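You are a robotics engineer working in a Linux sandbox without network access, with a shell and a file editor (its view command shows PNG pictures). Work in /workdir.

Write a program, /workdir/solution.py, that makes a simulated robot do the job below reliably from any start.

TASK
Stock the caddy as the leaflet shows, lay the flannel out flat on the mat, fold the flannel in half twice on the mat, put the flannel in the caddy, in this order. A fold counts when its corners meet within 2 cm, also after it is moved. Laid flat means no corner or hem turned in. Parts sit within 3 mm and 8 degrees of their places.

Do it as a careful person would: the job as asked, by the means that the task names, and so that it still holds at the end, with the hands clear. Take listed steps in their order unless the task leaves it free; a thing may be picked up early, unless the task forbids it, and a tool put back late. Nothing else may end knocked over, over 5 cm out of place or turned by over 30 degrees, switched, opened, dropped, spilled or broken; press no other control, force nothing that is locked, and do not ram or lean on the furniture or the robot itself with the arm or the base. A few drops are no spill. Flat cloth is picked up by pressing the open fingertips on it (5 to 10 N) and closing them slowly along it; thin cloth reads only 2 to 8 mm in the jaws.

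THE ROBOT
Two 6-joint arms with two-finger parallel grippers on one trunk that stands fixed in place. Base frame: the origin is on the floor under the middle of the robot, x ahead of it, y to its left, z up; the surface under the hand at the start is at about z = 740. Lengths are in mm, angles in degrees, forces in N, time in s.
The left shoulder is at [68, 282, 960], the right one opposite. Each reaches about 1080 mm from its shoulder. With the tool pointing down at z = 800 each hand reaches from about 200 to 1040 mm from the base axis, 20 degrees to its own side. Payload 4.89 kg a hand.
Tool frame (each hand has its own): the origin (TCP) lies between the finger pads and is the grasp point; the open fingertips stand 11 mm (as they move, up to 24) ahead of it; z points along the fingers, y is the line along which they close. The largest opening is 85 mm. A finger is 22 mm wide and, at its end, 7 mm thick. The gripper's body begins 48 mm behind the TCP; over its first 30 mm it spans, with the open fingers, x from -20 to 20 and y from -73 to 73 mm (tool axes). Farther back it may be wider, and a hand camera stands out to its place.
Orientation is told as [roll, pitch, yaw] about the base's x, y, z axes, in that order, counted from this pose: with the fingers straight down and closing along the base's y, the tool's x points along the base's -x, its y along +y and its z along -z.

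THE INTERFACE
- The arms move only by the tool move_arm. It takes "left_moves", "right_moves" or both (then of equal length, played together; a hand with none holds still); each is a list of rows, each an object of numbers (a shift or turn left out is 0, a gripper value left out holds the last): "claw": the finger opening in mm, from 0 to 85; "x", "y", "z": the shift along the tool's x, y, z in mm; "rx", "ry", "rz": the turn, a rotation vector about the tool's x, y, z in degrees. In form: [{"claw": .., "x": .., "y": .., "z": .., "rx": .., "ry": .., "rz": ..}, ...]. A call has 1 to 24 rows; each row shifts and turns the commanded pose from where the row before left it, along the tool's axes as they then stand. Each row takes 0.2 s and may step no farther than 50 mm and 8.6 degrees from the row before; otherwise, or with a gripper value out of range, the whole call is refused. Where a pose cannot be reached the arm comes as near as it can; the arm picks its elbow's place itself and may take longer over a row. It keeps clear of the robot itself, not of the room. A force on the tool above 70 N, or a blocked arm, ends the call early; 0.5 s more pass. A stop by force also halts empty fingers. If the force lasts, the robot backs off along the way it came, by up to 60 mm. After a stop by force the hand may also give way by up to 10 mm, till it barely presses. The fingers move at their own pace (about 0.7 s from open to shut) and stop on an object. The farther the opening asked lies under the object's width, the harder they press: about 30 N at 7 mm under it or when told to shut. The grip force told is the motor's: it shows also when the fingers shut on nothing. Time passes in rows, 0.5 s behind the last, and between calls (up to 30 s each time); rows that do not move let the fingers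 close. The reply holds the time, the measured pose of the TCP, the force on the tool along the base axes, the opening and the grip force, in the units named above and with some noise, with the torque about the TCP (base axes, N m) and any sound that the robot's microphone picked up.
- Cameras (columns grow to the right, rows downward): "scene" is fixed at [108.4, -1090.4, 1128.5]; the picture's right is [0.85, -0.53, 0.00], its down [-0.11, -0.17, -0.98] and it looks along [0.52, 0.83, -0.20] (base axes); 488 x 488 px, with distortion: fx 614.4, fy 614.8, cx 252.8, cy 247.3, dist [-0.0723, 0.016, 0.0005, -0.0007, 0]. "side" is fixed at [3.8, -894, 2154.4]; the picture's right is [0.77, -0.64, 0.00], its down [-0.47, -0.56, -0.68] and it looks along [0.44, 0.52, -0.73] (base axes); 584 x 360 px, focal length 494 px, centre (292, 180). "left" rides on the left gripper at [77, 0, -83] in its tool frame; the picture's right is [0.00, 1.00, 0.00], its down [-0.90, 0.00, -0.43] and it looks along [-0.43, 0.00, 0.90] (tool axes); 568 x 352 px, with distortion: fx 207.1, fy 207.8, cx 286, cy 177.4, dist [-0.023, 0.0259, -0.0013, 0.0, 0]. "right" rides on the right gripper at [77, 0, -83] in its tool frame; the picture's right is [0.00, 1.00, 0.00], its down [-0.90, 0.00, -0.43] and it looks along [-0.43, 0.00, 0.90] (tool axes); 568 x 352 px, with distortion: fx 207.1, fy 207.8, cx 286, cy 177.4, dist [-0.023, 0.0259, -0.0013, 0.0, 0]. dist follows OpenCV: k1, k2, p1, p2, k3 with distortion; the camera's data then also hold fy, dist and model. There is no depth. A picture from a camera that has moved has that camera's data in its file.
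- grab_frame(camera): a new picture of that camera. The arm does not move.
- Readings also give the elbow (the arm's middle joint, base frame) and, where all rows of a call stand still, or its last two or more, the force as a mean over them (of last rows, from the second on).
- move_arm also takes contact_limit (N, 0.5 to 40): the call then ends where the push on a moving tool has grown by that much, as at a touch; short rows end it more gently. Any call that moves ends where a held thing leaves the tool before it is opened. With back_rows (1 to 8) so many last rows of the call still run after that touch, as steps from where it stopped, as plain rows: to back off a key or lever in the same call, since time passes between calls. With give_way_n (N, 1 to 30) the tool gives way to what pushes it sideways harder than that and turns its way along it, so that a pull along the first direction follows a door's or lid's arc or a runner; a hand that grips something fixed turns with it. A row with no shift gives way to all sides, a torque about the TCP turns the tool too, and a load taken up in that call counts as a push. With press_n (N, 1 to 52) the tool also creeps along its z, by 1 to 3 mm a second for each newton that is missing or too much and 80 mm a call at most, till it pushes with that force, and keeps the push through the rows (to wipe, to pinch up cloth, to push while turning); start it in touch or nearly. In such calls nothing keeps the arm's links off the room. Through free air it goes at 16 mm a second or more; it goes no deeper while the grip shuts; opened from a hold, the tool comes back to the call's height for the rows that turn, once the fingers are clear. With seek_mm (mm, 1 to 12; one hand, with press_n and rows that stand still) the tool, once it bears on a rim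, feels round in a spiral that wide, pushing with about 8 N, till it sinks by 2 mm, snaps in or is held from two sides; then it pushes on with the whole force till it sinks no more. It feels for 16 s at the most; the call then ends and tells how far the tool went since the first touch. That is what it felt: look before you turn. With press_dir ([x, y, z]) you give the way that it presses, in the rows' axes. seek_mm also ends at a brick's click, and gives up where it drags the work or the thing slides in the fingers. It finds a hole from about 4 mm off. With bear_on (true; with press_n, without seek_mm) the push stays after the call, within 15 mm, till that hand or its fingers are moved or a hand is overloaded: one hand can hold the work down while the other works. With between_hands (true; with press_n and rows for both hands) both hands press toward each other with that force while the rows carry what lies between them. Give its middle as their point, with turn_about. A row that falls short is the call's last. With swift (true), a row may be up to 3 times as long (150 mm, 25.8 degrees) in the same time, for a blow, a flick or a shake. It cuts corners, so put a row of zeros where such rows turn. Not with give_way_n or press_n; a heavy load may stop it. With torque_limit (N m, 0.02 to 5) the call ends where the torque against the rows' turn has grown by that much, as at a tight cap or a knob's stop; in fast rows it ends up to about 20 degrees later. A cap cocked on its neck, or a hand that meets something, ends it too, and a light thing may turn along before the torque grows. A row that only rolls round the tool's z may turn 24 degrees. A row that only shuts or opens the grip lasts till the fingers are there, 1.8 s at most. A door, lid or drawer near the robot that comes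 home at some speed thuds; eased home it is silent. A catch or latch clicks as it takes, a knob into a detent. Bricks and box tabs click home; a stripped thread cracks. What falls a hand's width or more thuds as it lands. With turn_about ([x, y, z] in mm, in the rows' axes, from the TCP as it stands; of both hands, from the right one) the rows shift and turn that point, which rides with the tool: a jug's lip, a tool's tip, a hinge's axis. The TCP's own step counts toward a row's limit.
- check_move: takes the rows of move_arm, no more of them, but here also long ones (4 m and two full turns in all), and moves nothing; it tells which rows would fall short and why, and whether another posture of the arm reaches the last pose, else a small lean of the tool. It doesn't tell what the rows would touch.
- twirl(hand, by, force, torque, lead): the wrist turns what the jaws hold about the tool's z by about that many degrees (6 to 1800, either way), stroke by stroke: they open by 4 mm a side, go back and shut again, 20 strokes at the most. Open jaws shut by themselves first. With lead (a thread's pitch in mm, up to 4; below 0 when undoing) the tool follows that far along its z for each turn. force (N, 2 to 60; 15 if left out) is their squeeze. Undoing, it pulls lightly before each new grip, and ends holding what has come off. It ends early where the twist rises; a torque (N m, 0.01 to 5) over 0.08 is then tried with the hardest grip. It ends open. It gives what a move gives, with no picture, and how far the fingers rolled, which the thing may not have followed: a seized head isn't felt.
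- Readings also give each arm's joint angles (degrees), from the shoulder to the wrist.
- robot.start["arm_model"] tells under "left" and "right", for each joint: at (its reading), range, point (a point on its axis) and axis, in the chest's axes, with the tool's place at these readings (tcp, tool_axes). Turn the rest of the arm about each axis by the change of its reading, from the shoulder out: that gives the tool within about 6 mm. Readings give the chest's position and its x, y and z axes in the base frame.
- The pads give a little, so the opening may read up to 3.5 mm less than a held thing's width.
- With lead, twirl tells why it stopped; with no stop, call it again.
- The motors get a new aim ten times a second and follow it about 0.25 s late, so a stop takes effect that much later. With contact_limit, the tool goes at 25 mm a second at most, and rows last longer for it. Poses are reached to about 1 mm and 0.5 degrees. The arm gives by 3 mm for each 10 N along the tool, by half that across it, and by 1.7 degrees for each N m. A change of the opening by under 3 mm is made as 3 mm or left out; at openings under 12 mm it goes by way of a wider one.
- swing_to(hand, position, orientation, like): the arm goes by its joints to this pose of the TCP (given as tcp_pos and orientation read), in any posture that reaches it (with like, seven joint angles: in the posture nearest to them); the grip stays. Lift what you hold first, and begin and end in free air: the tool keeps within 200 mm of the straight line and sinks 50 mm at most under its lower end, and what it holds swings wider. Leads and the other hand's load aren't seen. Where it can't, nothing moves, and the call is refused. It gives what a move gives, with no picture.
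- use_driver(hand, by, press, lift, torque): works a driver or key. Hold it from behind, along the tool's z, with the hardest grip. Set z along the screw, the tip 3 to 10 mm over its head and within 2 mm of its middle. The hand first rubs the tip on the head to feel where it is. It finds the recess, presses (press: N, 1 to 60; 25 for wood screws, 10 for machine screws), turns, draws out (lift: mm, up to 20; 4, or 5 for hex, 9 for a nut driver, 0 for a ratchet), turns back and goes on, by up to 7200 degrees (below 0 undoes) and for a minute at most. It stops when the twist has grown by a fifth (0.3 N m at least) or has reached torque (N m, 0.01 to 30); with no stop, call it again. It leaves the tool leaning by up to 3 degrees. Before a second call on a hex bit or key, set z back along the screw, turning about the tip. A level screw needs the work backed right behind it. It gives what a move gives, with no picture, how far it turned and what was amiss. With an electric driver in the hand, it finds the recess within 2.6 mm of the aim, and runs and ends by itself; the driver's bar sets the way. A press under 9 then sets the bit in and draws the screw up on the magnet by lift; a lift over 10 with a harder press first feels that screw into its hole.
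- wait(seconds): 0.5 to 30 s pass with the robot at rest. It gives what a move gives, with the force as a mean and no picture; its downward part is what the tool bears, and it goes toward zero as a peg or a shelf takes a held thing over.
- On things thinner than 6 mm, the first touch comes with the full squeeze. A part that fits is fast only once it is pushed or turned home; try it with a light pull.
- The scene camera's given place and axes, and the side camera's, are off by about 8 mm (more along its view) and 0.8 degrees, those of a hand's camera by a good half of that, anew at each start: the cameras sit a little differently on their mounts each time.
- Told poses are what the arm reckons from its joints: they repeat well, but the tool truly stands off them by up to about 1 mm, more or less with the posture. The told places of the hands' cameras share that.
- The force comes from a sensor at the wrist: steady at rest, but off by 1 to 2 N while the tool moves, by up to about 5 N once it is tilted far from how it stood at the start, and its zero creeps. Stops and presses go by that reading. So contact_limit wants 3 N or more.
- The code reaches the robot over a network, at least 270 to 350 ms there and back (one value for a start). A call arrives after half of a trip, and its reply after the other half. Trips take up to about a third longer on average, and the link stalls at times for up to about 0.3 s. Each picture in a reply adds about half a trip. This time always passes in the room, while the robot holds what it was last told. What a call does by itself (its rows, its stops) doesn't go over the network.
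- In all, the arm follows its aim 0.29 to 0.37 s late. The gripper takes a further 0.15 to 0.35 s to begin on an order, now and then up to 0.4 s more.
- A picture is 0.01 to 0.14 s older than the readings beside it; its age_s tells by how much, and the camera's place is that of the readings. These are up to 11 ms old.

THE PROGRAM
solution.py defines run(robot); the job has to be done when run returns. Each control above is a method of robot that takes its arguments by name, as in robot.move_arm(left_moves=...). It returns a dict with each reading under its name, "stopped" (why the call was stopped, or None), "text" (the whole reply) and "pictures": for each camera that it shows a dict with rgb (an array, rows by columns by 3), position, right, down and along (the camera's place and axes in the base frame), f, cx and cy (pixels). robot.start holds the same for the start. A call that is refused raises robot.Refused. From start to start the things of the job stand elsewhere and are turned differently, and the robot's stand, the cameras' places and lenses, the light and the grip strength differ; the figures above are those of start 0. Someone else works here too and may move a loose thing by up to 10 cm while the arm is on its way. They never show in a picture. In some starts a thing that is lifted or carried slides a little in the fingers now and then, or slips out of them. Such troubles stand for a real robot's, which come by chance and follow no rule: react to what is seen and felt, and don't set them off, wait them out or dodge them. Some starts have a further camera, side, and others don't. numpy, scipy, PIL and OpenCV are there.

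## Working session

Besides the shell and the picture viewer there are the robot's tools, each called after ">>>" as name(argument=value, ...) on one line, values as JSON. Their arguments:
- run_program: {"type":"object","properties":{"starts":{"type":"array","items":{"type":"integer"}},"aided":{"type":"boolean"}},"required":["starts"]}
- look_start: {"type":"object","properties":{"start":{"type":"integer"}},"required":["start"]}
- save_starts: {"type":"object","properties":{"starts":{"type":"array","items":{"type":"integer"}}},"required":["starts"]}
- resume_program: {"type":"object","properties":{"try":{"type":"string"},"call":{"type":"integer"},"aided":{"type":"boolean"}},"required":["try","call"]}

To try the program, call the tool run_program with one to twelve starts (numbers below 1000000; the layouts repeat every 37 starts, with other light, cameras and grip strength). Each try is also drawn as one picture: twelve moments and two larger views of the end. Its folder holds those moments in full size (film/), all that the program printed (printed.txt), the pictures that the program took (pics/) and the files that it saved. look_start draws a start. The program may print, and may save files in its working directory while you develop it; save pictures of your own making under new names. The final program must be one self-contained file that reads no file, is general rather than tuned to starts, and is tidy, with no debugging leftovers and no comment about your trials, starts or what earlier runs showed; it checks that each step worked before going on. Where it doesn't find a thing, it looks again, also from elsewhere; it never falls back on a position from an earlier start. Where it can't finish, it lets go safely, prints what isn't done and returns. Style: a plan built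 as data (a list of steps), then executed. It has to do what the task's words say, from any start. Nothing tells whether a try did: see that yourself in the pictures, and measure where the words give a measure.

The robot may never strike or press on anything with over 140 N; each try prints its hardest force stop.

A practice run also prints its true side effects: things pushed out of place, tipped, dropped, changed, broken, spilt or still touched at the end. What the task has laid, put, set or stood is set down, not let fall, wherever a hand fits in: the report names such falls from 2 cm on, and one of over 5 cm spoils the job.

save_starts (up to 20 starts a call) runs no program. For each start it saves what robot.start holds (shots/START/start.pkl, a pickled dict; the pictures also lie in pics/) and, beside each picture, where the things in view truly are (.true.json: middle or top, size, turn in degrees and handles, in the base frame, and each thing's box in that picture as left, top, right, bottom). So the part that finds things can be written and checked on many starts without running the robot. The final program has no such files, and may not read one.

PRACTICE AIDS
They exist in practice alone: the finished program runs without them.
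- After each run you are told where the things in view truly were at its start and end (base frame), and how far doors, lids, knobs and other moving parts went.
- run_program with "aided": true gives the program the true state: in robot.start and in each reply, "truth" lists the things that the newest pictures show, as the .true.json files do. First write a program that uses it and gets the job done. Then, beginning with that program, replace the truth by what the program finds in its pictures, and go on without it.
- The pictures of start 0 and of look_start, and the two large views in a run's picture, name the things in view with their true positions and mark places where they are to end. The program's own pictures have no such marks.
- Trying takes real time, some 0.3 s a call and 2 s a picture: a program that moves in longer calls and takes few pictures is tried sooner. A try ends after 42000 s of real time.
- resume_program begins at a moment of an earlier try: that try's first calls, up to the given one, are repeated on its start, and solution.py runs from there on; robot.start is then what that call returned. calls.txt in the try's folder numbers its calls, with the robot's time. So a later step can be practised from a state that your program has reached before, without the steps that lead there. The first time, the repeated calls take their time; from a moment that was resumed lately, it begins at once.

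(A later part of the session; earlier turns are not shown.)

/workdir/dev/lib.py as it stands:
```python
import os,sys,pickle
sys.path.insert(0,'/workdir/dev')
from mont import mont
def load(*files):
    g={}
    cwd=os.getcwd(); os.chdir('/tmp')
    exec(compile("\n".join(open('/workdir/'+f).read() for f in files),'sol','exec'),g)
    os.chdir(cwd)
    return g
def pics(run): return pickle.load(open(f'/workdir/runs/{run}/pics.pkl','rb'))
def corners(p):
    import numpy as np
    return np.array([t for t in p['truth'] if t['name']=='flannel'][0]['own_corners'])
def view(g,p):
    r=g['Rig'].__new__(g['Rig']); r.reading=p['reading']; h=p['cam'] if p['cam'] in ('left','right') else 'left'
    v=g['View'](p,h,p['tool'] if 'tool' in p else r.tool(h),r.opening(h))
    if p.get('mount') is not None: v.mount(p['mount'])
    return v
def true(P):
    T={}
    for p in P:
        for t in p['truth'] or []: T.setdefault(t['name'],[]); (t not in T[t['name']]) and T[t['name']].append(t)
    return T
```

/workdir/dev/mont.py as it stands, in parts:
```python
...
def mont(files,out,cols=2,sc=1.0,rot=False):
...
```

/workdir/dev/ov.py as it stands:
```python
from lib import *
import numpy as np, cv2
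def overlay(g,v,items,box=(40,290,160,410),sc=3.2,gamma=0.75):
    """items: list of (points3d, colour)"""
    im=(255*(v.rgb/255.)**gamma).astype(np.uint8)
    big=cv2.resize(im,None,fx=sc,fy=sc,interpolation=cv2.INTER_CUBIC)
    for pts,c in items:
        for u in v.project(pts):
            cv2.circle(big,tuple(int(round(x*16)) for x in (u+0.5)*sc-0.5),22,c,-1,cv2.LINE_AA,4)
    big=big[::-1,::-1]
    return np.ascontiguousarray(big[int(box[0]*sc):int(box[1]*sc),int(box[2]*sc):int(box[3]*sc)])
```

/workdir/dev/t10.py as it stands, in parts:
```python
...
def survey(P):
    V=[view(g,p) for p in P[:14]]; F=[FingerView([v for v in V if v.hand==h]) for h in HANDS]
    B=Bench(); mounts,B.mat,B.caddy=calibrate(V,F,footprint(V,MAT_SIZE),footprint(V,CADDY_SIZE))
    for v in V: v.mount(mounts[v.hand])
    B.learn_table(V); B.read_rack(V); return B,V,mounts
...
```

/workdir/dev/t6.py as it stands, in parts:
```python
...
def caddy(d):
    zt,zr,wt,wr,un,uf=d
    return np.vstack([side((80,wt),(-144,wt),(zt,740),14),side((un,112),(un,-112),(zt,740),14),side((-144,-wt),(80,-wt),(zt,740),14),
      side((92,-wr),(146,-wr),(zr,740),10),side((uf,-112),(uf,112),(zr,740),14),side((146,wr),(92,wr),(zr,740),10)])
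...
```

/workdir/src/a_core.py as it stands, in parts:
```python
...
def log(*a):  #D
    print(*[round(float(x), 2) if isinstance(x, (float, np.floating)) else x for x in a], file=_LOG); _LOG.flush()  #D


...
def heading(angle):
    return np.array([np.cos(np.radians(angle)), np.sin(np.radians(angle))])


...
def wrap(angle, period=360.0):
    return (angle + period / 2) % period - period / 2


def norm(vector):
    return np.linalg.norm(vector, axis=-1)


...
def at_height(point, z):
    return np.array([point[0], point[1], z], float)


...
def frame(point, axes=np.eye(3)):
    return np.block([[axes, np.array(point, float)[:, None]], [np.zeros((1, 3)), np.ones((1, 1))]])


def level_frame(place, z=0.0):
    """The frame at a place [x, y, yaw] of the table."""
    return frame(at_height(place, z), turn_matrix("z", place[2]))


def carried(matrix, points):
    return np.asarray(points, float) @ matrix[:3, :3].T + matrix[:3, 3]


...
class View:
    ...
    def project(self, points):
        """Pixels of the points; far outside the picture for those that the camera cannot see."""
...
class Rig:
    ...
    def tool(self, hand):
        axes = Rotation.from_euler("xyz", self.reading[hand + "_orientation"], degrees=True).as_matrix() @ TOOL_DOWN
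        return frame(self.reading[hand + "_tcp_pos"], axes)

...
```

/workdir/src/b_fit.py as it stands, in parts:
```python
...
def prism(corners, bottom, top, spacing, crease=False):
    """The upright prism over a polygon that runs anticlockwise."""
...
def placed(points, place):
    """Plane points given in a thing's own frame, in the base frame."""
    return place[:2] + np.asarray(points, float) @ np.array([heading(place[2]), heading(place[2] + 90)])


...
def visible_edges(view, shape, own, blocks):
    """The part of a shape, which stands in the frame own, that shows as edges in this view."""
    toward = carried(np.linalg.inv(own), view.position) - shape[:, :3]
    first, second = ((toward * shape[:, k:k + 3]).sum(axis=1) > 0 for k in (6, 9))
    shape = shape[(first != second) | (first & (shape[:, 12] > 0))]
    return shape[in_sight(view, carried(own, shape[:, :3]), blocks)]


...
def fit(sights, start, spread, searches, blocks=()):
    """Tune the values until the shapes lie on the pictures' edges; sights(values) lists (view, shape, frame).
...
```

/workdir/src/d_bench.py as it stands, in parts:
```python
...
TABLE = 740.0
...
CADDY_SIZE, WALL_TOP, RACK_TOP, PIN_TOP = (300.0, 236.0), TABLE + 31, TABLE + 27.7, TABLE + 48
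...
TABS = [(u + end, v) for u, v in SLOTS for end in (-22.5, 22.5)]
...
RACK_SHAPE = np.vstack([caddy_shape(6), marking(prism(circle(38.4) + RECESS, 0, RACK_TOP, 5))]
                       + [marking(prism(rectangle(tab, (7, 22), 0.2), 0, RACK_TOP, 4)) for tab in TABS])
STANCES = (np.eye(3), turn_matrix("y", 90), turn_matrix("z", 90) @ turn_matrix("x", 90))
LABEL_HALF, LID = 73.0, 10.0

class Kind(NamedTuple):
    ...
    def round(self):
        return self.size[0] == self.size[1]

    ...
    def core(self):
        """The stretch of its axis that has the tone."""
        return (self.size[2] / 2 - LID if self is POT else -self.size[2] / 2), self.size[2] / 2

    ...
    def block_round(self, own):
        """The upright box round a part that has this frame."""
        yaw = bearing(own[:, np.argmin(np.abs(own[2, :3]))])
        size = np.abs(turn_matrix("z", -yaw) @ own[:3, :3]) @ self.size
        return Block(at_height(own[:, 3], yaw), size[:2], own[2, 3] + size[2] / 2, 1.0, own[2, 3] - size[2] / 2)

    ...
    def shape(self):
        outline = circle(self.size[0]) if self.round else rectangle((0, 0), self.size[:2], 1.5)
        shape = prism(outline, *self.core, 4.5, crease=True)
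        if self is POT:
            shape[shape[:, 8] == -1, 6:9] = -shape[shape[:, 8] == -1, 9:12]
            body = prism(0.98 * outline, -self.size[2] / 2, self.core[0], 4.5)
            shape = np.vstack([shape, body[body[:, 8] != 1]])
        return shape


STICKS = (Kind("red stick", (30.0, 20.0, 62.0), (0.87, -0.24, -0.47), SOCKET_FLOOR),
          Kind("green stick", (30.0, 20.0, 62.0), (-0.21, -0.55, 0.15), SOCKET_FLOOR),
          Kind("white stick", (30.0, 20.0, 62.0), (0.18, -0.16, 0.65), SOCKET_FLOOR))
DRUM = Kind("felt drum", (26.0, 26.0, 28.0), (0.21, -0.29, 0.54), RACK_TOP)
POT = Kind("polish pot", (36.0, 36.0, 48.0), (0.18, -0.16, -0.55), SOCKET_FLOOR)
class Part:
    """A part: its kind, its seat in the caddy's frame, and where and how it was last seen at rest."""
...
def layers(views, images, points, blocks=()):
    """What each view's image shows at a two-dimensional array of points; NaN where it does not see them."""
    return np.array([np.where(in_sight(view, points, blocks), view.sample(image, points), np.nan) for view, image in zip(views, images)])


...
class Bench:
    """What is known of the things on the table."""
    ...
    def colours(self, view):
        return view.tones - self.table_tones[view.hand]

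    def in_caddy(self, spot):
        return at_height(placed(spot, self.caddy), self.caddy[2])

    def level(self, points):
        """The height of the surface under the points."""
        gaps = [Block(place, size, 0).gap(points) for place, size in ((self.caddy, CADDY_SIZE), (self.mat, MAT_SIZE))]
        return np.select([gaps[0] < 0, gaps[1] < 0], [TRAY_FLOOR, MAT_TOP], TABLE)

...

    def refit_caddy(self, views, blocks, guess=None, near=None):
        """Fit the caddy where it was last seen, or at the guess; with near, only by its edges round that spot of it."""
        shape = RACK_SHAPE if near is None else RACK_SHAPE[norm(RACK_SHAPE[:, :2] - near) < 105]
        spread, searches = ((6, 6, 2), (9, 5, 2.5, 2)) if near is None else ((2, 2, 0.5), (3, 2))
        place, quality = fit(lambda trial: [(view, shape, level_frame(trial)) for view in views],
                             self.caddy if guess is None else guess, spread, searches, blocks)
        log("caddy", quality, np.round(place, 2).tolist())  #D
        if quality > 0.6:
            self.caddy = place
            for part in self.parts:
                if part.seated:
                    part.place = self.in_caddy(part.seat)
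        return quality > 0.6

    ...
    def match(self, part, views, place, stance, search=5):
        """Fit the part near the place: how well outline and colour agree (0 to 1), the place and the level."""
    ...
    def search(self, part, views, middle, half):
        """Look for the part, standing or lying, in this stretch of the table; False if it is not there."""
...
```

View /workdir/v/a.png

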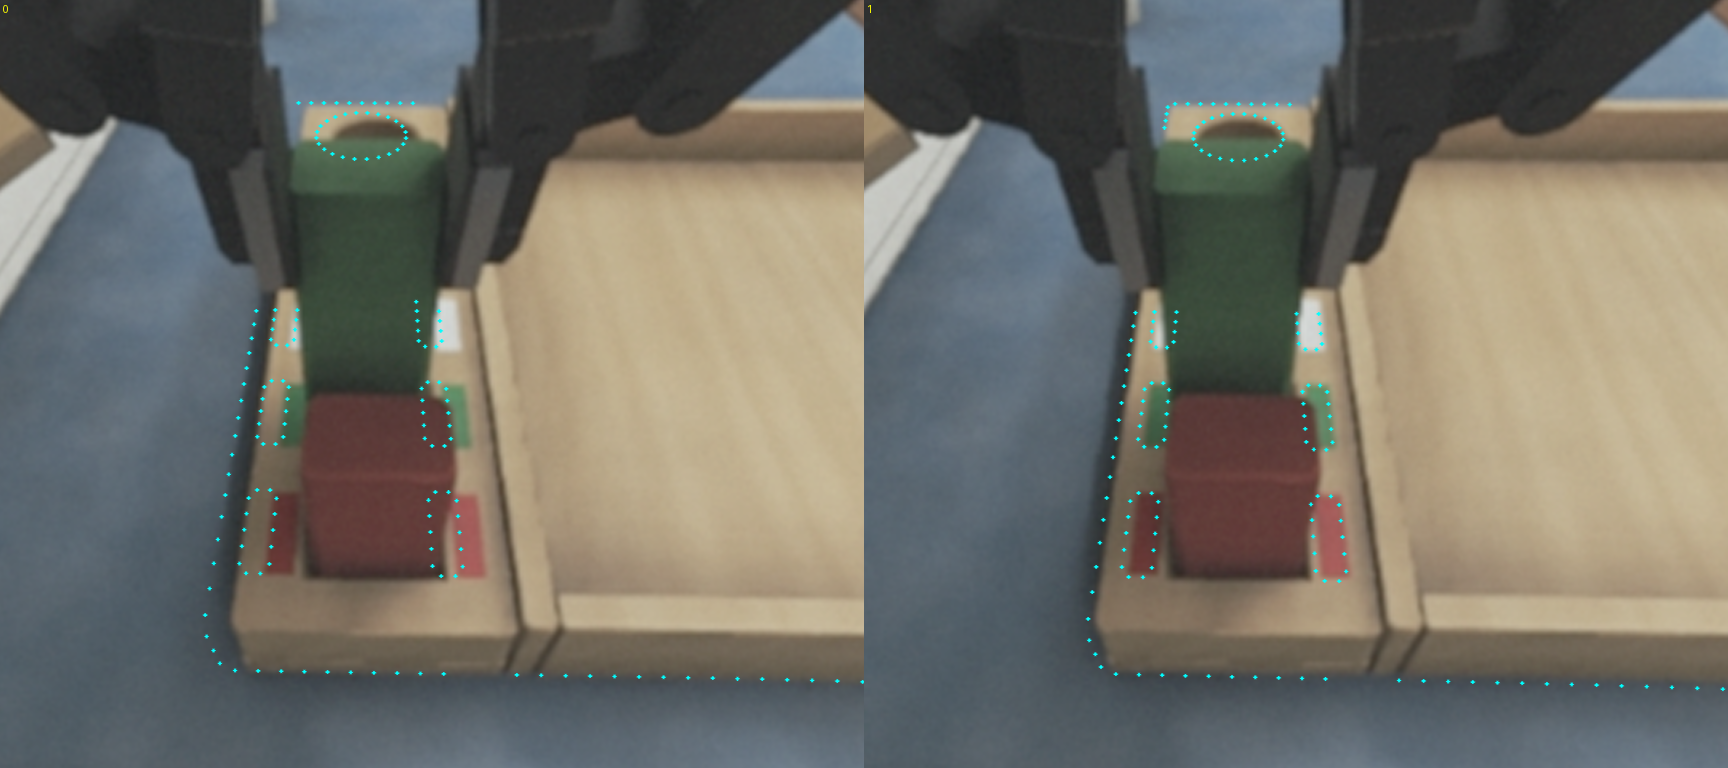

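```bash
cd /workdir/dev; cat > t13.py <<'E'
from ov import *
import re
g=load('src/a_core.py','src/b_fit.py','src/d_bench.py'); globals().update(g)
for r in sys.argv[1:]:
    P=pics(r); print(r)
    L=open(f'../runs/{r}/log.txt').read().split('\n'); cur=None; out=''
    for l in L:
        if l.startswith('STOCK'): print(out); cur=l.split()[1][:3]; out=cur+' '
        m=re.match(r'\s+pic (\d+)',l)
        if m and cur:
            p=P[int(m[1])]; o=p['reading'][p['cam']+'_opening']
            if o<50:
                ts=[t for t in p['truth'] if t['name'][:3]==cur and 'caddy' not in t['name']]
                if not ts: out+='? '; continue
                t=min(ts,key=lambda t:norm(t['centre']-p['tool'][:3,3]))
                out+=str(carried(np.linalg.inv(p['tool']),t['centre']).round(1).tolist())+f"t{t['tilt']} "
        if l.startswith('SHORT'): out+='S'+l[6:]+' '
        if 'left the tool' in l: out+='SLIP '
    print(out)
E
python t13.py 014_start0 014_start1 014_start14 014_start15 014_start22 014_start24
```

```text
014_start0

red [4.8, 0.3, 35.5]t0 [4.6, -0.4, 35.7]t0 [4.3, 0.2, 35.6]t0 S18.25 S1.45 [5.0, -0.3, 35.6]t1 
gre [1.5, 0.3, 34.9]t0 [1.3, 0.5, 34.1]t0 [2.2, -0.2, 35.1]t0 S17.7 S17.7 [1.4, 0.2, 35.3]t0 S17.59 S17.59 [1.7, 0.3, 35.2]t2 S17.8 S17.8 [1.4, -0.1, 34.2]t2 
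whi [3.9, -0.3, 34.5]t0 [3.1, -0.1, 35.1]t1 [2.9, 0.7, 34.6]t1 S-1.09 [3.1, 0.4, 35.2]t1 
fel [-0.1, 0.1, 18.8]t0 [-0.2, -0.8, 18.5]t0 [-0.1, -0.9, 18.9]t0 S-0.07 [-0.2, -0.9, 19.2]t2 
fel [1.0, -0.3, 18.8]t0 [0.1, -0.9, 19.0]t0 [0.1, -0.9, 18.6]t0 S-0.47 [0.1, -0.6, 19.0]t0 
pol [0.6, -0.2, 28.4]t0 [-0.9, -0.6, 28.6]t0 [-0.8, -0.2, 28.3]t0 S-1.7 [0.0, -0.3, 28.4]t0 
014_start1

red [7.4, 0.9, 33.7]t0 [7.0, 0.6, 33.7]t0 [8.4, 0.5, 36.4]t0 S17.59 S11.69 [7.8, 0.8, 35.5]t9 S18.03 S17.63 [7.9, 0.9, 35.3]t13 S14.14 S14.04 [8.0, 1.0, 35.7]t13 
gre [-7.7, -0.8, 32.7]t0 [-7.9, -0.1, 32.5]t1 [-7.5, 0.4, 32.3]t0 S13.93 S7.03 [-8.3, 0.1, 32.6]t3 
whi [-8.8, 0.9, 32.6]t0 [-11.2, 0.5, 35.9]t1 [-11.4, 0.2, 35.7]t1 S-2.04 [-11.4, 0.5, 35.8]t2 
fel [-1.4, 0.3, 18.9]t0 [-1.0, -0.2, 18.5]t0 [-0.5, -0.3, 19.1]t0 S-0.98 [-1.1, 0.1, 19.1]t1 
fel [-2.1, 1.0, 19.6]t0 [-2.1, -0.1, 19.7]t0 [-2.1, -1.1, 20.2]t0 S17.4 S5.5 [-2.5, -0.6, 20.0]t0 
pol [1.5, 0.5, 33.1]t0 [-0.8, -0.6, 33.2]t1 [-0.1, 0.1, 33.9]t1 S-1.03 [-0.6, -0.1, 33.9]t1 
014_start14

red [3.6, 0.4, 35.1]t0 [1.9, 0.2, 35.5]t3 [2.2, 0.1, 36.2]t3 S-1.07 [2.2, 0.1, 36.1]t2 
gre [9.1, 0.0, 30.8]t0 SLIP 
gre [10.3, 0.9, 30.6]t0 [9.1, 0.3, 31.5]t1 [9.3, 0.0, 31.4]t0 S0.52 [10.0, -0.0, 31.6]t2 
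whi [5.7, 0.6, 33.5]t0 [7.3, -0.7, 32.7]t1 [6.3, -0.3, 33.2]t1 S18.11 S9.21 [6.9, 0.1, 32.9]t3 
fel [-0.7, 0.2, 18.3]t0 [-1.4, -0.1, 18.9]t0 [-1.0, -0.6, 18.7]t0 S-2.26 [-1.5, -0.2, 18.7]t0 
fel [4.0, 0.7, 22.2]t0 [3.8, -0.2, 21.9]t0 [3.6, -0.6, 22.0]t0 S16.06 S7.06 [3.8, 0.3, 21.8]t1 
pol [1.5, 0.6, 28.4]t0 [1.9, 0.3, 28.7]t1 [1.5, 0.2, 28.7]t2 S-1.75 [2.0, 0.4, 28.6]t1 
014_start15

red [4.0, -0.4, 35.7]t0 [3.2, 0.3, 35.5]t1 [3.4, -0.1, 35.5]t1 S16.32 S16.22 [3.1, -0.1, 35.7]t2 S16.16 S16.16 [3.7, 0.5, 35.2]t2 S15.83 S15.93 [2.9, 0.2, 35.3]t2 
gre [4.9, -0.0, 34.5]t1 [6.3, -1.2, 34.5]t1 [5.7, -1.4, 33.6]t1 S-1.52 [6.1, -1.5, 34.3]t1 
gre [5.0, 0.1, 33.9]t0 [4.8, -0.1, 33.9]t0 [5.1, 0.3, 33.8]t0 S15.89 S-0.71 [5.1, 0.6, 33.9]t2 
whi [6.5, -1.0, 33.5]t0 [6.7, -1.4, 33.3]t0 [6.6, -0.9, 33.4]t1 S-1.6 [7.2, -1.2, 33.2]t0 
whi [4.0, 0.5, 35.3]t0 [3.9, -0.1, 35.0]t0 [3.9, 0.8, 35.3]t0 S16.66 S-1.74 [3.9, -0.0, 35.6]t1 
fel [0.9, -0.6, 23.9]t0 [0.9, -0.9, 23.4]t0 [0.8, -0.8, 23.5]t0 S16.38 S8.18 [1.4, -1.2, 23.4]t1 
fel [3.4, -0.4, 22.3]t0 [2.9, 0.1, 22.5]t0 [3.1, 0.3, 22.3]t0 S16.77 S7.87 [2.7, 0.4, 22.3]t0 
pol [-4.6, 0.2, 26.6]t0 [-2.5, 0.4, 26.2]t0 [-2.2, 1.2, 26.4]t0 S17.57 S17.47 [-2.5, 0.9, 26.2]t5 S17.14 S15.44 [-2.6, 1.7, 26.7]t6 S17.57 S5.27 [-2.3, 1.1, 26.7]t6 
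014_start22

red [5.3, 0.3, 35.0]t0 [6.3, 0.7, 34.8]t0 [5.8, 0.9, 35.0]t0 S17.21 S-1.19 [5.9, 1.1, 34.8]t0 
gre [7.9, 0.6, 33.0]t0 [7.1, 0.6, 33.5]t0 [7.0, -0.4, 33.7]t0 S19.15 S-0.65 [7.2, -0.1, 33.5]t0 
whi [4.9, 0.7, 34.4]t0 [4.4, 0.3, 34.1]t0 [4.6, 0.2, 34.5]t0 S-0.96 [4.4, -0.3, 34.8]t0 
fel 
fel [0.3, 0.6, 18.4]t0 [-0.4, 0.0, 18.5]t0 [-0.9, 0.2, 18.6]t0 S16.91 S0.81 [-0.5, -0.2, 18.2]t0 
fel [0.5, 0.2, 18.5]t0 [-0.3, 0.5, 18.8]t0 [-0.9, 0.5, 17.8]t0 S16.54 S0.44 [-0.2, 0.4, 17.9]t1 
pol [0.1, 0.4, 28.3]t0 [0.3, -0.8, 28.7]t0 [0.3, -0.3, 28.0]t0 S18.26 S18.16 [-0.3, -0.6, 28.4]t0 S17.8 S18.1 [-0.2, -0.5, 28.2]t0 S18.24 S18.04 [-0.3, -0.3, 27.9]t2 
014_start24

red [8.9, 0.4, 32.7]t0 [10.1, -0.4, 31.7]t0 [9.8, -0.1, 31.3]t0 S19.72 S-0.68 [10.4, -0.1, 31.0]t0 
gre [2.5, 0.0, 34.8]t0 [2.3, -1.0, 35.0]t0 [2.2, -0.8, 34.8]t0 S-1.63 [2.7, -0.4, 35.2]t1 
gre [-6.7, 0.3, 33.1]t0 SLIP 
gre [1.1, -0.3, 18.7]t90 [-0.3, 1.1, 18.8]t89 [-0.4, 0.4, 19.3]t89 S-3.02 [0.5, 0.7, 18.7]t89 
gre [8.1, -1.0, 32.1]t90 
```

```bash
cd /workdir/dev; cat > t14.py <<'E'
from ov import *
import re
g=load('src/a_core.py','src/b_fit.py','src/d_bench.py'); globals().update(g)
def events(r):
    L=open(f'../runs/{r}/log.txt').read().split('\n'); E=[]
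    for l in L:
        if l.startswith('STOCK'):
            m=re.match(r'STOCK (\w+) \w+ \[(.*?)\] (\d)',l); E.append(dict(name=m[1],place=np.array(m[2].split(),float),stance=int(m[3]),pics=[],spot=eval(re.search(r'spot=(\(.*?\))',l)[1])))
        m=re.match(r'\s+pic (\d+)',l)
        if m and E: E[-1]['pics'].append(int(m[1]))
    return E
KINDS={k.name.split()[0]:k for k in (*STICKS,DRUM,POT)}
if __name__=='__main__':
  ims=[]
  for r,k in (('014_start22',-1),('014_start0',-1),('014_start22',0),('014_start22',-2)):
    P=pics(r); e=events(r)[k]; kind=KINDS[e['name']]
    V=[view(g,P[i]) for i in e['pics'][:3]]
    pl,q=fit(lambda t:[(v,kind.shape(),kind.frame(t,TABLE)) for v in V[:2]],e['place'],(6,6,1e-3 if kind.round else 30),(5,3,2))
    print(r,e['name'],pl.round(2).tolist(),round(q,2),[np.round(fit(lambda t:[(v,kind.shape(),kind.frame(t,TABLE))],pl,(6,6,1e-3 if kind.round else 30),(5,3,2))[0]-pl,2).tolist() for v in V])
    own=kind.frame(pl,TABLE)
    for v in V[1:]:
        u=np.array([568,352])-1-v.project(own[:3,3]); 
        ims.append(overlay(g,v,[(carried(own,visible_edges(v,kind.shape(),own,[])[:,:3]),(0,255,255))],box=(u[1]-62,u[1]+50,u[0]-48,u[0]+48),sc=4.6,gamma=0.6))
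  mont(ims,'/workdir/v/a.png',4)
E
python t14.py
```

```text
014_start22 polish [929.55, -161.47, -64.2] 0.7 [[0.02, 0.07, 0.0], [-0.05, -0.08, 0.0], [0.44, -0.17, 0.0]]
014_start0 polish [752.5, -249.62, 137.7] 0.73 [[-0.09, -0.06, 0.0], [0.09, 0.04, -0.0], [-0.29, -0.62, 0.0]]
014_start22 red [874.31, -180.73, 240.12] 0.89 [[-0.04, 0.05, 0.14], [0.04, -0.04, -0.24], [0.29, -0.28, -0.08]]
014_start22 felt [781.47, -280.7, 0.0] 1.0 [[-0.05, -0.05, -0.0], [0.03, 0.04, 0.0], [0.25, 0.41, -0.0]]
```

View /workdir/v/a.png

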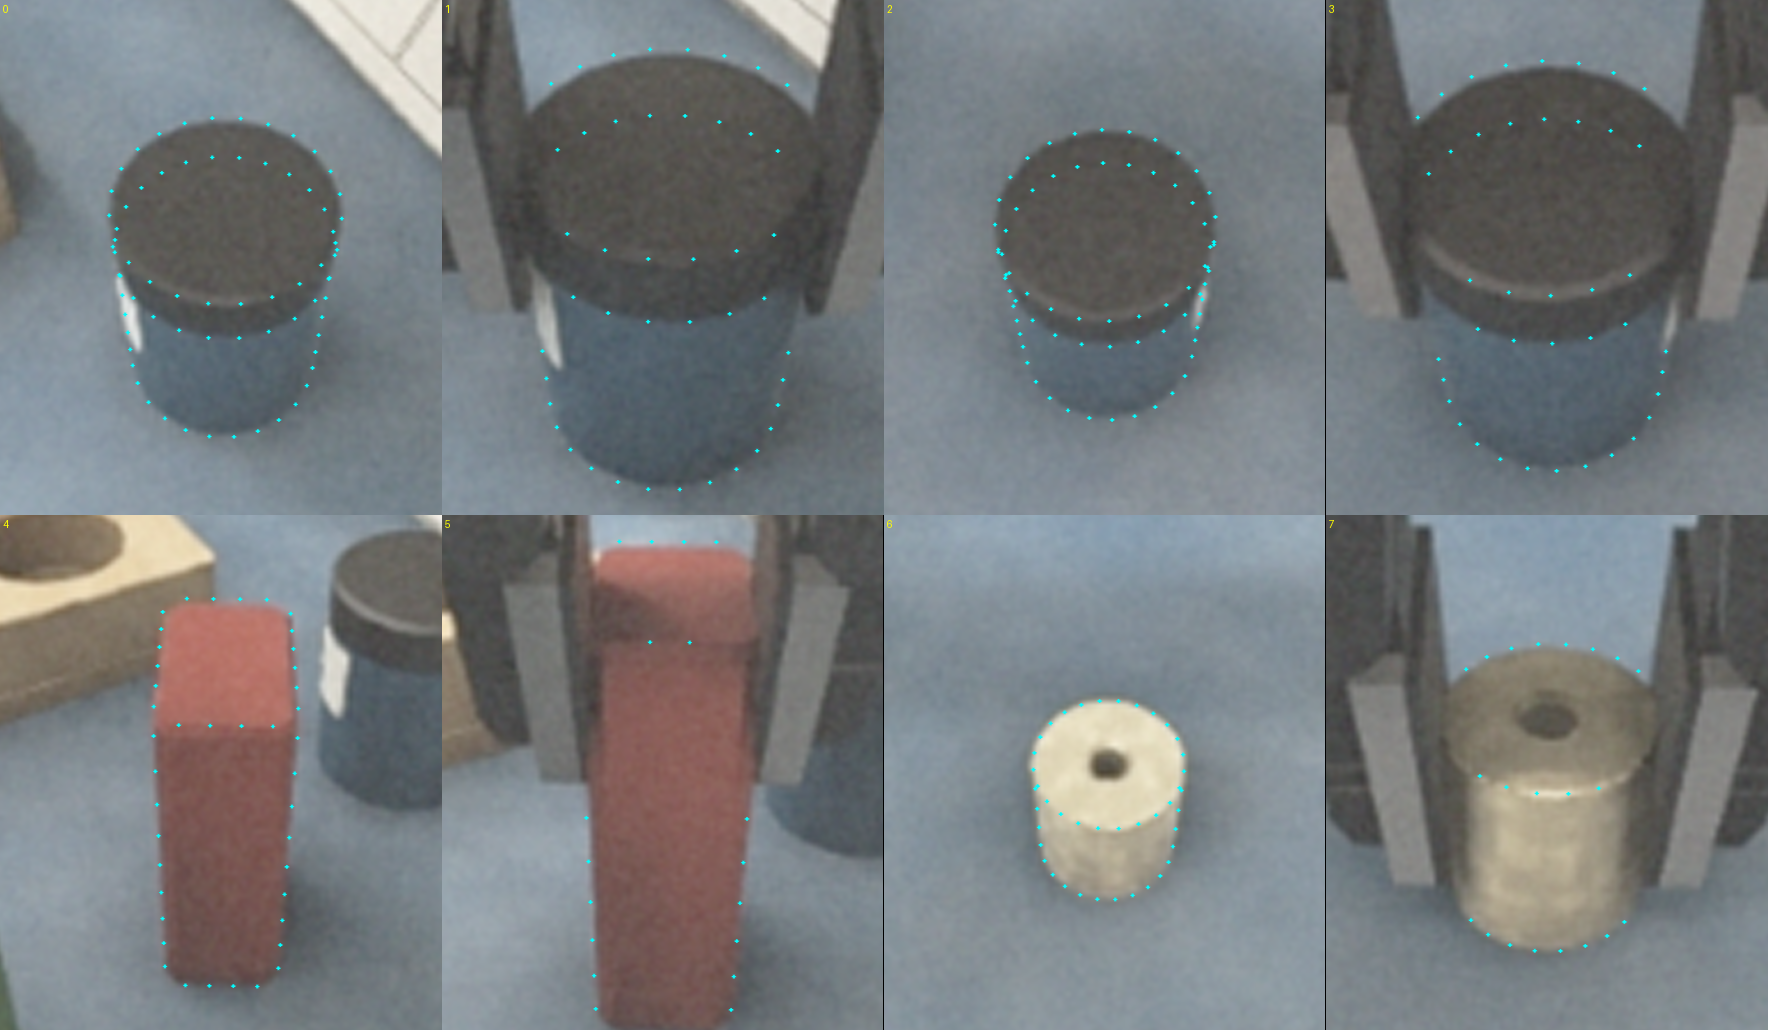

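```bash
cd /workdir && python - <<'E'
p='/workdir/src/d_bench.py'; s=open(p).read()
old=s[s.index('        shape = prism(outline, *self.core, 4.5'):s.index('        return shape\n\n\nSTICKS')]
new='''        shape = prism(outline, *self.core, 4.5, crease=True)
        if self is POT:
            seam = shape[:, 8] == -1
            shape[seam, 6:9], shape[seam, 12] = shape[seam, 9:12], True
            body = prism(0.98 * outline, -self.size[2] / 2, self.core[0], 4.5)
            shape = np.vstack([shape, body[body[:, 8] != 1]])
        shape[:, :3] -= BEVEL * np.abs(shape[:, 8:9]) * (shape[:, 6:9] + shape[:, 9:12])
'''
s=s.replace(old,new).replace("LABEL_HALF, LID = 73.0, 10.0","LABEL_HALF, LID, BEVEL = 73.0, 10.0, 0.25")
old=s[s.index('    def refit_caddy(self, view'):s.index('        log("caddy"')]
new='''    def refit_caddy(self, views, blocks, guess=None, near=None):
        """Fit the caddy where it was last seen, or at the guess; with near, only by its edges round that spot of it."""
        shape = RACK_SHAPE if near is None else RACK_SHAPE[norm(RACK_SHAPE[:, :2] - near) < 105]
        starts = [(self.caddy if guess is None else guess) + [x, y, 0] for x, y in ((0, 0), *4.5 * heading(np.arange(0, 360, 60)).T)]
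        place, quality = max((fit(lambda trial: [(view, shape, level_frame(trial)) for view in views], start, (4, 4, 1), (4, 2.5, 2), blocks)
                              for start in starts), key=lambda result: result[1])
'''
s=s.replace(old,new)
open(p,'w').write(s)
E
cd dev; cat > t15.py <<'E'
from t14 import *
import time
for r in sys.argv[1:]:
    P=pics(r); B=Bench(); B.mat=np.array([0,0,0.]); E=events(r)
    B.caddy=at_height(true(P[:14])['polishing caddy'][0]['centre'],0)
    for e in E:
        kind=KINDS[e['name']]
        if len(e['pics'])<6 or e['stance'] or P[e['pics'][4]]['reading'][P[e['pics'][4]]['cam']+'_opening']>50: continue
        V=[view(g,P[i]) for i in e['pics']]
        lev=float(B.level(e['place']))
        sp=(6,6,1e-3 if kind.round else 30)
        pl,q=fit(lambda t:[(v,kind.shape(),kind.frame(t,lev)) for v in V[:2]],e['place'],sp,(5,3,2))
        pl2,q2=fit(lambda t:[(V[2],kind.shape(),kind.frame(t,lev))],pl,sp,(5,3,2))
        grip=np.linalg.inv(kind.frame(pl2,lev))@V[2].tool
        out=f"{r[4:]} {e['name'][:3]} {V[2].hand[0]} q{q:.2f}/{q2:.2f} y{np.linalg.inv(grip)[1,3]:.2f}"
        for k,near in ((3,None),(4,e['spot'])):
            v=V[k]; own=v.tool@np.linalg.inv(grip); T=true([P[e['pics'][k]]])
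            t0=time.time(); LG=[]; g['log']=lambda *a:LG.append(a)
            B.refit_caddy([v],[p.block for p in B.parts]+[kind.block_round(own)],near=near)
            tc=np.array(T['polishing caddy'][0]['centre'][:2]); ty=wrap(T['polishing caddy'][0]['yaw']+90)
            tp=min((t for n in T for t in T[n] if n[:3]==e['name'][:3] and 'caddy' not in n),key=lambda t:norm(t['centre']-own[:3,3]))
            out+=f" | q{LG[0][1]:.2f} cad{(B.caddy[:2]-tc).round(1).tolist()} {B.caddy[2]:.1f}"
        rel=(own[:2,3]-B.in_caddy(e['spot'])[:2]); trel=tp['centre'][:2]-placed(e['spot'],np.array([*tc,B.caddy[2]]))
        print(out,'rel',rel.round(1).tolist(),'err',(rel-trel).round(1).tolist(),'z',round(own[2,3]-tp['centre'][2],1),f"{time.time()-t0:.1f}s")
        if e['spot'][0]>100:
            p=Part(kind,e['spot']); p.seated=True; p.level=kind.seat_level; p.place=B.in_caddy(e['spot']); B.parts.append(p)
E
(python t15.py 014_start0 014_start1 014_start14 >/tmp/o1 2>&1 & python t15.py 014_start15 014_start22 014_start24 > /tmp/o2 2>&1; wait); cat /tmp/o1 /tmp/o2
```

```text
start0 red r q0.94/0.95 y0.33 | q0.87 cad[0.6, 0.1] -0.1 | q1.00 cad[1.1, -0.2] 0.0 rel [-0.1, 0.4] err [-0.1, 0.4] z -0.0 0.1s
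start0 gre l q0.89/0.56 y1.01 | q0.80 cad[0.3, -1.0] 0.4 | q0.96 cad[0.2, -1.0] 0.4 rel [4.4, 4.2] err [1.0, 1.0] z 0.4 0.1s
start0 whi r q0.92/1.00 y-0.19 | q0.93 cad[0.8, 0.8] 0.1 | q0.98 cad[0.7, 0.5] 0.2 rel [0.2, -0.2] err [0.1, 0.2] z -0.2 0.1s
start0 fel r q0.98/0.94 y-0.14 | q0.88 cad[0.7, -0.6] 0.1 | q0.81 cad[0.7, -0.4] 0.0 rel [0.1, -0.6] err [0.1, 0.5] z 0.1 0.1s
start0 fel r q0.98/1.00 y0.01 | q0.84 cad[0.8, -0.7] 0.2 | q0.94 cad[0.7, -0.5] 0.1 rel [0.1, 0.8] err [0.1, 1.0] z -0.3 0.1s
start0 pol r q0.83/0.85 y-0.03 | q0.87 cad[0.5, -0.3] 0.1 | q0.88 cad[-2.6, -0.5] 0.1 rel [3.3, 1.1] err [3.5, 1.3] z -0.1 0.1s
start1 red r q0.86/0.90 y-0.50 | q0.83 cad[-1.7, -0.4] -0.3 | q0.96 cad[-0.9, -0.8] -0.1 rel [-1.2, -0.0] err [-0.1, -0.1] z 2.9 0.1s
start1 gre r q0.96/0.72 y-0.15 | q0.80 cad[-1.4, -0.0] -1.4 | q0.65 cad[-1.4, 0.1] -1.3 rel [0.5, -0.1] err [0.8, -0.8] z -0.4 0.1s
start1 whi r q0.80/1.00 y-0.90 | q0.77 cad[4.6, -0.4] -1.8 | q0.73 cad[-0.5, -0.8] -1.6 rel [-0.2, -0.4] err [-0.6, 0.3] z 4.0 0.1s
start1 fel r q0.99/0.95 y-0.60 | q0.88 cad[-0.6, 0.6] -2.0 | q0.84 cad[-0.9, -0.1] -1.6 rel [-1.0, -1.9] err [0.5, -1.1] z 0.4 0.1s
start1 fel r q0.99/0.84 y-0.48 | q0.81 cad[-0.1, 1.4] -2.3 | q0.86 cad[-1.4, -0.4] -1.4 rel [0.2, -0.4] err [-0.0, -1.3] z 0.5 0.1s
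start1 pol r q0.85/0.87 y-0.38 | q0.77 cad[-1.1, -0.7] -1.4 | q0.94 cad[-0.6, -0.8] -1.4 rel [-1.1, 0.3] err [-0.3, -1.7] z 0.6 0.1s
start14 red l q0.92/0.63 y0.23 | q1.00 cad[-0.1, -0.2] 0.1 | q1.00 cad[-0.1, 0.0] 0.0 rel [-0.0, -0.7] err [-0.1, 0.4] z 0.6 0.1s
start14 gre r q0.89/0.94 y-0.08 | q0.97 cad[0.5, 0.9] 0.0 | q1.00 cad[0.3, 1.6] -0.1 rel [0.7, -1.1] err [-0.2, -1.4] z -0.2 0.1s
start14 whi l q0.85/0.76 y0.32 | q0.82 cad[0.4, -1.6] -0.5 | q0.99 cad[0.4, -1.9] -0.4 rel [0.0, 0.2] err [0.2, -0.6] z -0.1 0.1s
start14 fel l q0.95/0.94 y0.26 | q0.84 cad[0.1, 0.2] -0.4 | q0.78 cad[-0.3, 0.6] -0.6 rel [0.5, -1.5] err [-0.6, -1.7] z 0.4 0.1s
start14 fel l q0.98/0.51 y0.20 | q0.90 cad[1.0, -2.0] -0.8 | q1.00 cad[0.9, -2.2] -0.8 rel [0.6, -0.3] err [-0.1, 1.1] z -0.3 0.1s
start14 pol r q0.77/0.70 y-0.48 | q1.00 cad[-0.1, -0.6] 0.2 | q0.93 cad[-0.3, -0.5] 0.2 rel [-1.5, -1.3] err [-0.2, -0.9] z 0.4 0.1s
start15 red l q0.86/0.75 y0.28 | q0.78 cad[-0.1, 0.2] 0.0 | q0.98 cad[-0.5, 0.5] -0.2 rel [0.5, -0.6] err [0.9, -1.0] z -0.4 0.1s
start15 gre r q0.77/0.57 y0.54 | q0.74 cad[-2.0, -0.5] 0.7 | q1.00 cad[-2.1, -0.5] 0.6 rel [0.2, -2.4] err [0.2, 0.1] z -0.3 0.1s
start15 gre l q0.90/0.78 y0.14 | q0.63 cad[-7.9, -0.3] 0.5 | q0.61 cad[-15.3, -0.5] 0.5 rel [12.6, 0.3] err [15.1, 0.3] z -0.0 0.1s
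start15 whi r q0.79/0.64 y0.39 | q0.59 cad[-14.3, -1.5] 0.5 | q1.00 cad[-12.4, -1.5] 3.1 rel [12.0, 0.1] err [11.1, 1.4] z -0.0 0.1s
start15 whi l q0.84/0.74 y-0.34 | q0.40 cad[-12.4, -1.5] 3.1 | q0.33 cad[-12.4, -1.5] 3.1 rel [11.6, -0.5] err [11.3, 1.8] z -0.1 0.1s
start15 fel r q0.95/0.87 y0.49 | q0.58 cad[-11.4, -2.5] 3.1 | q0.56 cad[-11.4, -2.5] 3.1 rel [9.7, -1.4] err [9.3, 1.9] z -0.4 0.1s
start15 fel l q1.00/0.86 y0.21 | q0.59 cad[-10.4, -2.5] 3.1 | q0.40 cad[-10.4, -2.5] 3.1 rel [8.9, 0.3] err [10.2, 2.6] z -0.2 0.1s
start15 pol r q0.81/0.92 y0.44 | q0.45 cad[-11.4, -2.5] 3.1 | q0.73 cad[-9.3, 0.8] 0.4 rel [10.0, 1.8] err [8.7, -0.4] z -0.8 0.1s
start22 red r q0.98/0.97 y-0.35 | q0.92 cad[0.8, -0.7] -0.1 | q0.97 cad[1.0, -0.7] -0.1 rel [-0.7, -0.4] err [-0.6, -0.5] z 0.2 0.1s
start22 gre r q0.92/0.93 y0.42 | q1.00 cad[0.3, -0.7] -0.0 | q1.00 cad[0.2, -0.6] -0.0 rel [0.0, -0.1] err [-1.0, -0.1] z 0.2 0.1s
start22 whi r q0.94/0.93 y-0.31 | q0.99 cad[0.1, -0.4] -0.4 | q1.00 cad[-0.2, -0.3] -0.5 rel [0.6, -1.6] err [0.8, 0.3] z -0.1 0.1s
start22 fel r q0.98/0.95 y-0.23 | q0.84 cad[-0.3, 0.1] -0.6 | q0.78 cad[-0.4, -1.2] -0.6 rel [0.5, 0.0] err [0.3, -0.1] z 0.0 0.1s
start22 fel r q1.00/0.86 y-0.23 | q0.84 cad[0.5, -0.8] -0.6 | q0.86 cad[0.2, -1.0] -0.6 rel [0.7, -0.9] err [0.2, -0.0] z -0.8 0.1s
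start22 pol r q0.83/0.79 y-0.45 | q0.89 cad[-1.1, -1.1] -0.8 | q0.88 cad[0.4, -1.4] -0.7 rel [-0.5, 7.8] err [0.3, 0.2] z -0.3 0.1s
start24 red r q0.94/0.77 y2.15 | q0.91 cad[0.9, 0.7] -0.2 | q0.96 cad[0.9, 0.0] 0.0 rel [0.2, 2.2] err [1.1, 2.2] z -0.4 0.1s
start24 gre r q0.82/0.65 y-0.23 | q0.64 cad[-0.1, 0.2] 0.1 | q1.00 cad[1.5, 0.2] 0.2 rel [0.1, 1.0] err [-0.9, -0.2] z -0.1 0.0s
```

```bash
cd /workdir/dev; grep -n -B12 -A22 "STOCK felt" ../runs/014_start22/log.txt | sed -n 13,40p | cut -c1-170; cat > t16.py <<'E'
from t10 import *
for r in sys.argv[1:]:
    P=pics(r); B,V,_=survey(P)
    def tone(pts,z):
        pts=np.insert(placed(pts,B.caddy),2,z,axis=1)[None]
        return [np.nanpercentile(layers(V,[B.colours(v)[...,k] for v in V],pts),[20,50,80]).round(2).tolist() for k in range(2)]
    print(r,'wood',tone([(u,v) for u in (92,118,144) for v in (112,76,40,-30,-62)],RACK_TOP),'tabs',[[x[1] for x in tone(TABS[2*k:2*k+2],RACK_TOP)] for k in range(3)],'mat',[x[1] for x in tone([(150,200),(-120,200)],742)])
E
python t16.py 014_start0 014_start1 014_start15 014_start22
```

```text
164:STOCK felt drum [ 718.  -196.4   -0. ] 0 Goal(spot=(118.0, -14.0), level=767.7, stance=0, rim=788.0) right [ 715.5 -196.4  772.6    8.    -0.    -0. ] [878.8  -9.7 80
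165-   t 140.6 w 8 n 13   R [ 715.6 -196.4  879.8    8.4    0.     0.2] F[ 0.3 -0.6  0.1] o85.2 g0.1
166-   pic 35 right [[818, 441, 753], [743, 384, 743], [687, 276, 743], [784, 315, 743]] 804.0 0.18
167-   match felt drum 0 0.95 0.85 [717.9, -196.2, -0.0]
168-   t 142.5 w 3 n 1   R [ 715.4 -195.9  837.9    7.8    0.2   -0.2] F[-0.7 -0.3  0.2] o85.2 g0.1
169-   pic 36 right [[818, 441, 753], [743, 384, 743], [687, 276, 743], [784, 315, 743]] 804.0 0.18
170-   match felt drum 0 0.96 0.86 [718.0, -196.1, -0.0]
171-   t 145.1 w 4 n 1   R [ 715.4 -196.   837.9    7.7    0.2   -0.2] F[-0.9 -0.6 -0.2] o38.0 g0.1
172-   t 146.3 w 3 n 1   R [ 715.6 -195.6  799.4    8.1   -0.2   -0.1] F[-0.4 -0.4  0.2] o38.0 g0.1
173-   t 148.5 w 4 n 1 {'contact_limit': 5.0}  R [ 715.6 -195.8  772.4    8.1   -0.2   -0.1] F[-0.5 -0.4  0.9] o38.0 g0.0
174-   t 150.3 w 4 n 1   R [ 715.7 -195.8  772.5    8.1   -0.2   -0.1] F[-0.5 -0.3  0.7] o0.0 g26.8
175-   t 152.1 w 3 n 1   R [ 715.7 -195.8  772.5    8.1   -0.2   -0.1] F[-0.5 -0.3  0.7] o38.0 g0.1
176-   t 153.7 w 4 n 3   R [ 714.9 -196.   870.1    8.1   -0.2   -0.1] F[-0.8 -0.5 -0.7] o38.0 g0.0
177-   t 156.5 w 5 n 9   R [ 693.  -152.5  919.9   -0.    -0.1  -60.2] F[-0.7 -0.1 -0.7] o85.2 g0.0
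178-   pic 37 right [[818, 441, 753], [743, 384, 743], [687, 276, 743], [784, 315, 743]] 804.0 0.18
179-   t 160.0 w 4 n 9   R [ 666.9 -195.2  919.8    0.2    0.3    0. ] F[-0.1  0.2  0.1] o85.2 g0.0
180-   pic 38 right [[818, 441, 753], [743, 384, 743], [687, 276, 743], [784, 315, 743]] 804.0 0.18
181-   t 163.4 w 4 n 9   R [ 692.9 -239.1  919.9   -0.3    0.1   60.4] F[-0.6  0.8 -0.6] o85.2 g0.0
182-   pic 39 right [[818, 441, 753], [743, 384, 743], [687, 276, 743], [784, 315, 743]] 804.0 0.18
183-   candidate felt drum 0 0.65 [ 773.  -207.1    0. ]
184-   candidate felt drum 0 0.21 [ 764.  -273.1    0. ]
185-   candidate felt drum 0 0.15 [ 797.  -294.1    0. ]
186-   match felt drum 0 0.99 0.84 [773.8, -207.5, -0.0]
187:STOCK felt drum [ 773.8 -207.5   -0. ] 0 Goal(spot=(118.0, -14.0), level=767.7, stance=0, rim=788.0) right [ 771.3 -207.5  772.6    8.    -0.    -0. ] [878.8  -9.7 80
188-   t 168.3 w 6 n 9   R [ 771.4 -207.2  879.8    7.8   -0.    -0.3] F[-0.4  0.2  0.4] o85.2 g0.0
189-   pic 40 right [[818, 441, 753], [743, 384, 743], [687, 276, 743], [784, 315, 743]] 804.0 0.18
190-   match felt drum 0 0.98 0.82 [774.0, -207.2, -0.0]
191-   t 170.1 w 2 n 1   R [ 771.5 -207.1  838.2    8.3   -0.2    0.2] F[-0.7 -0.1 -0.3] o85.2 g0.1
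014_start0 wood [[0.31, 0.33, 0.36], [-0.44, -0.43, -0.4]] tabs [[0.93, -0.35], [-0.12, -0.6], [0.18, -0.19]] mat [0.14, -0.13]
014_start1 wood [[0.29, 0.34, 0.37], [-0.43, -0.41, -0.37]] tabs [[0.86, -0.32], [-0.05, -0.56], [0.18, -0.17]] mat [0.15, -0.12]
014_start15 wood [[0.29, 0.31, 0.34], [-0.45, -0.42, -0.37]] tabs [[0.77, -0.38], [0.01, -0.6], [0.23, -0.22]] mat [0.18, -0.17]
014_start22 wood [[0.27, 0.3, 0.33], [-0.44, -0.42, -0.38]] tabs [[0.92, -0.34], [-0.17, -0.62], [0.19, -0.17]] mat [0.14, -0.13]
```

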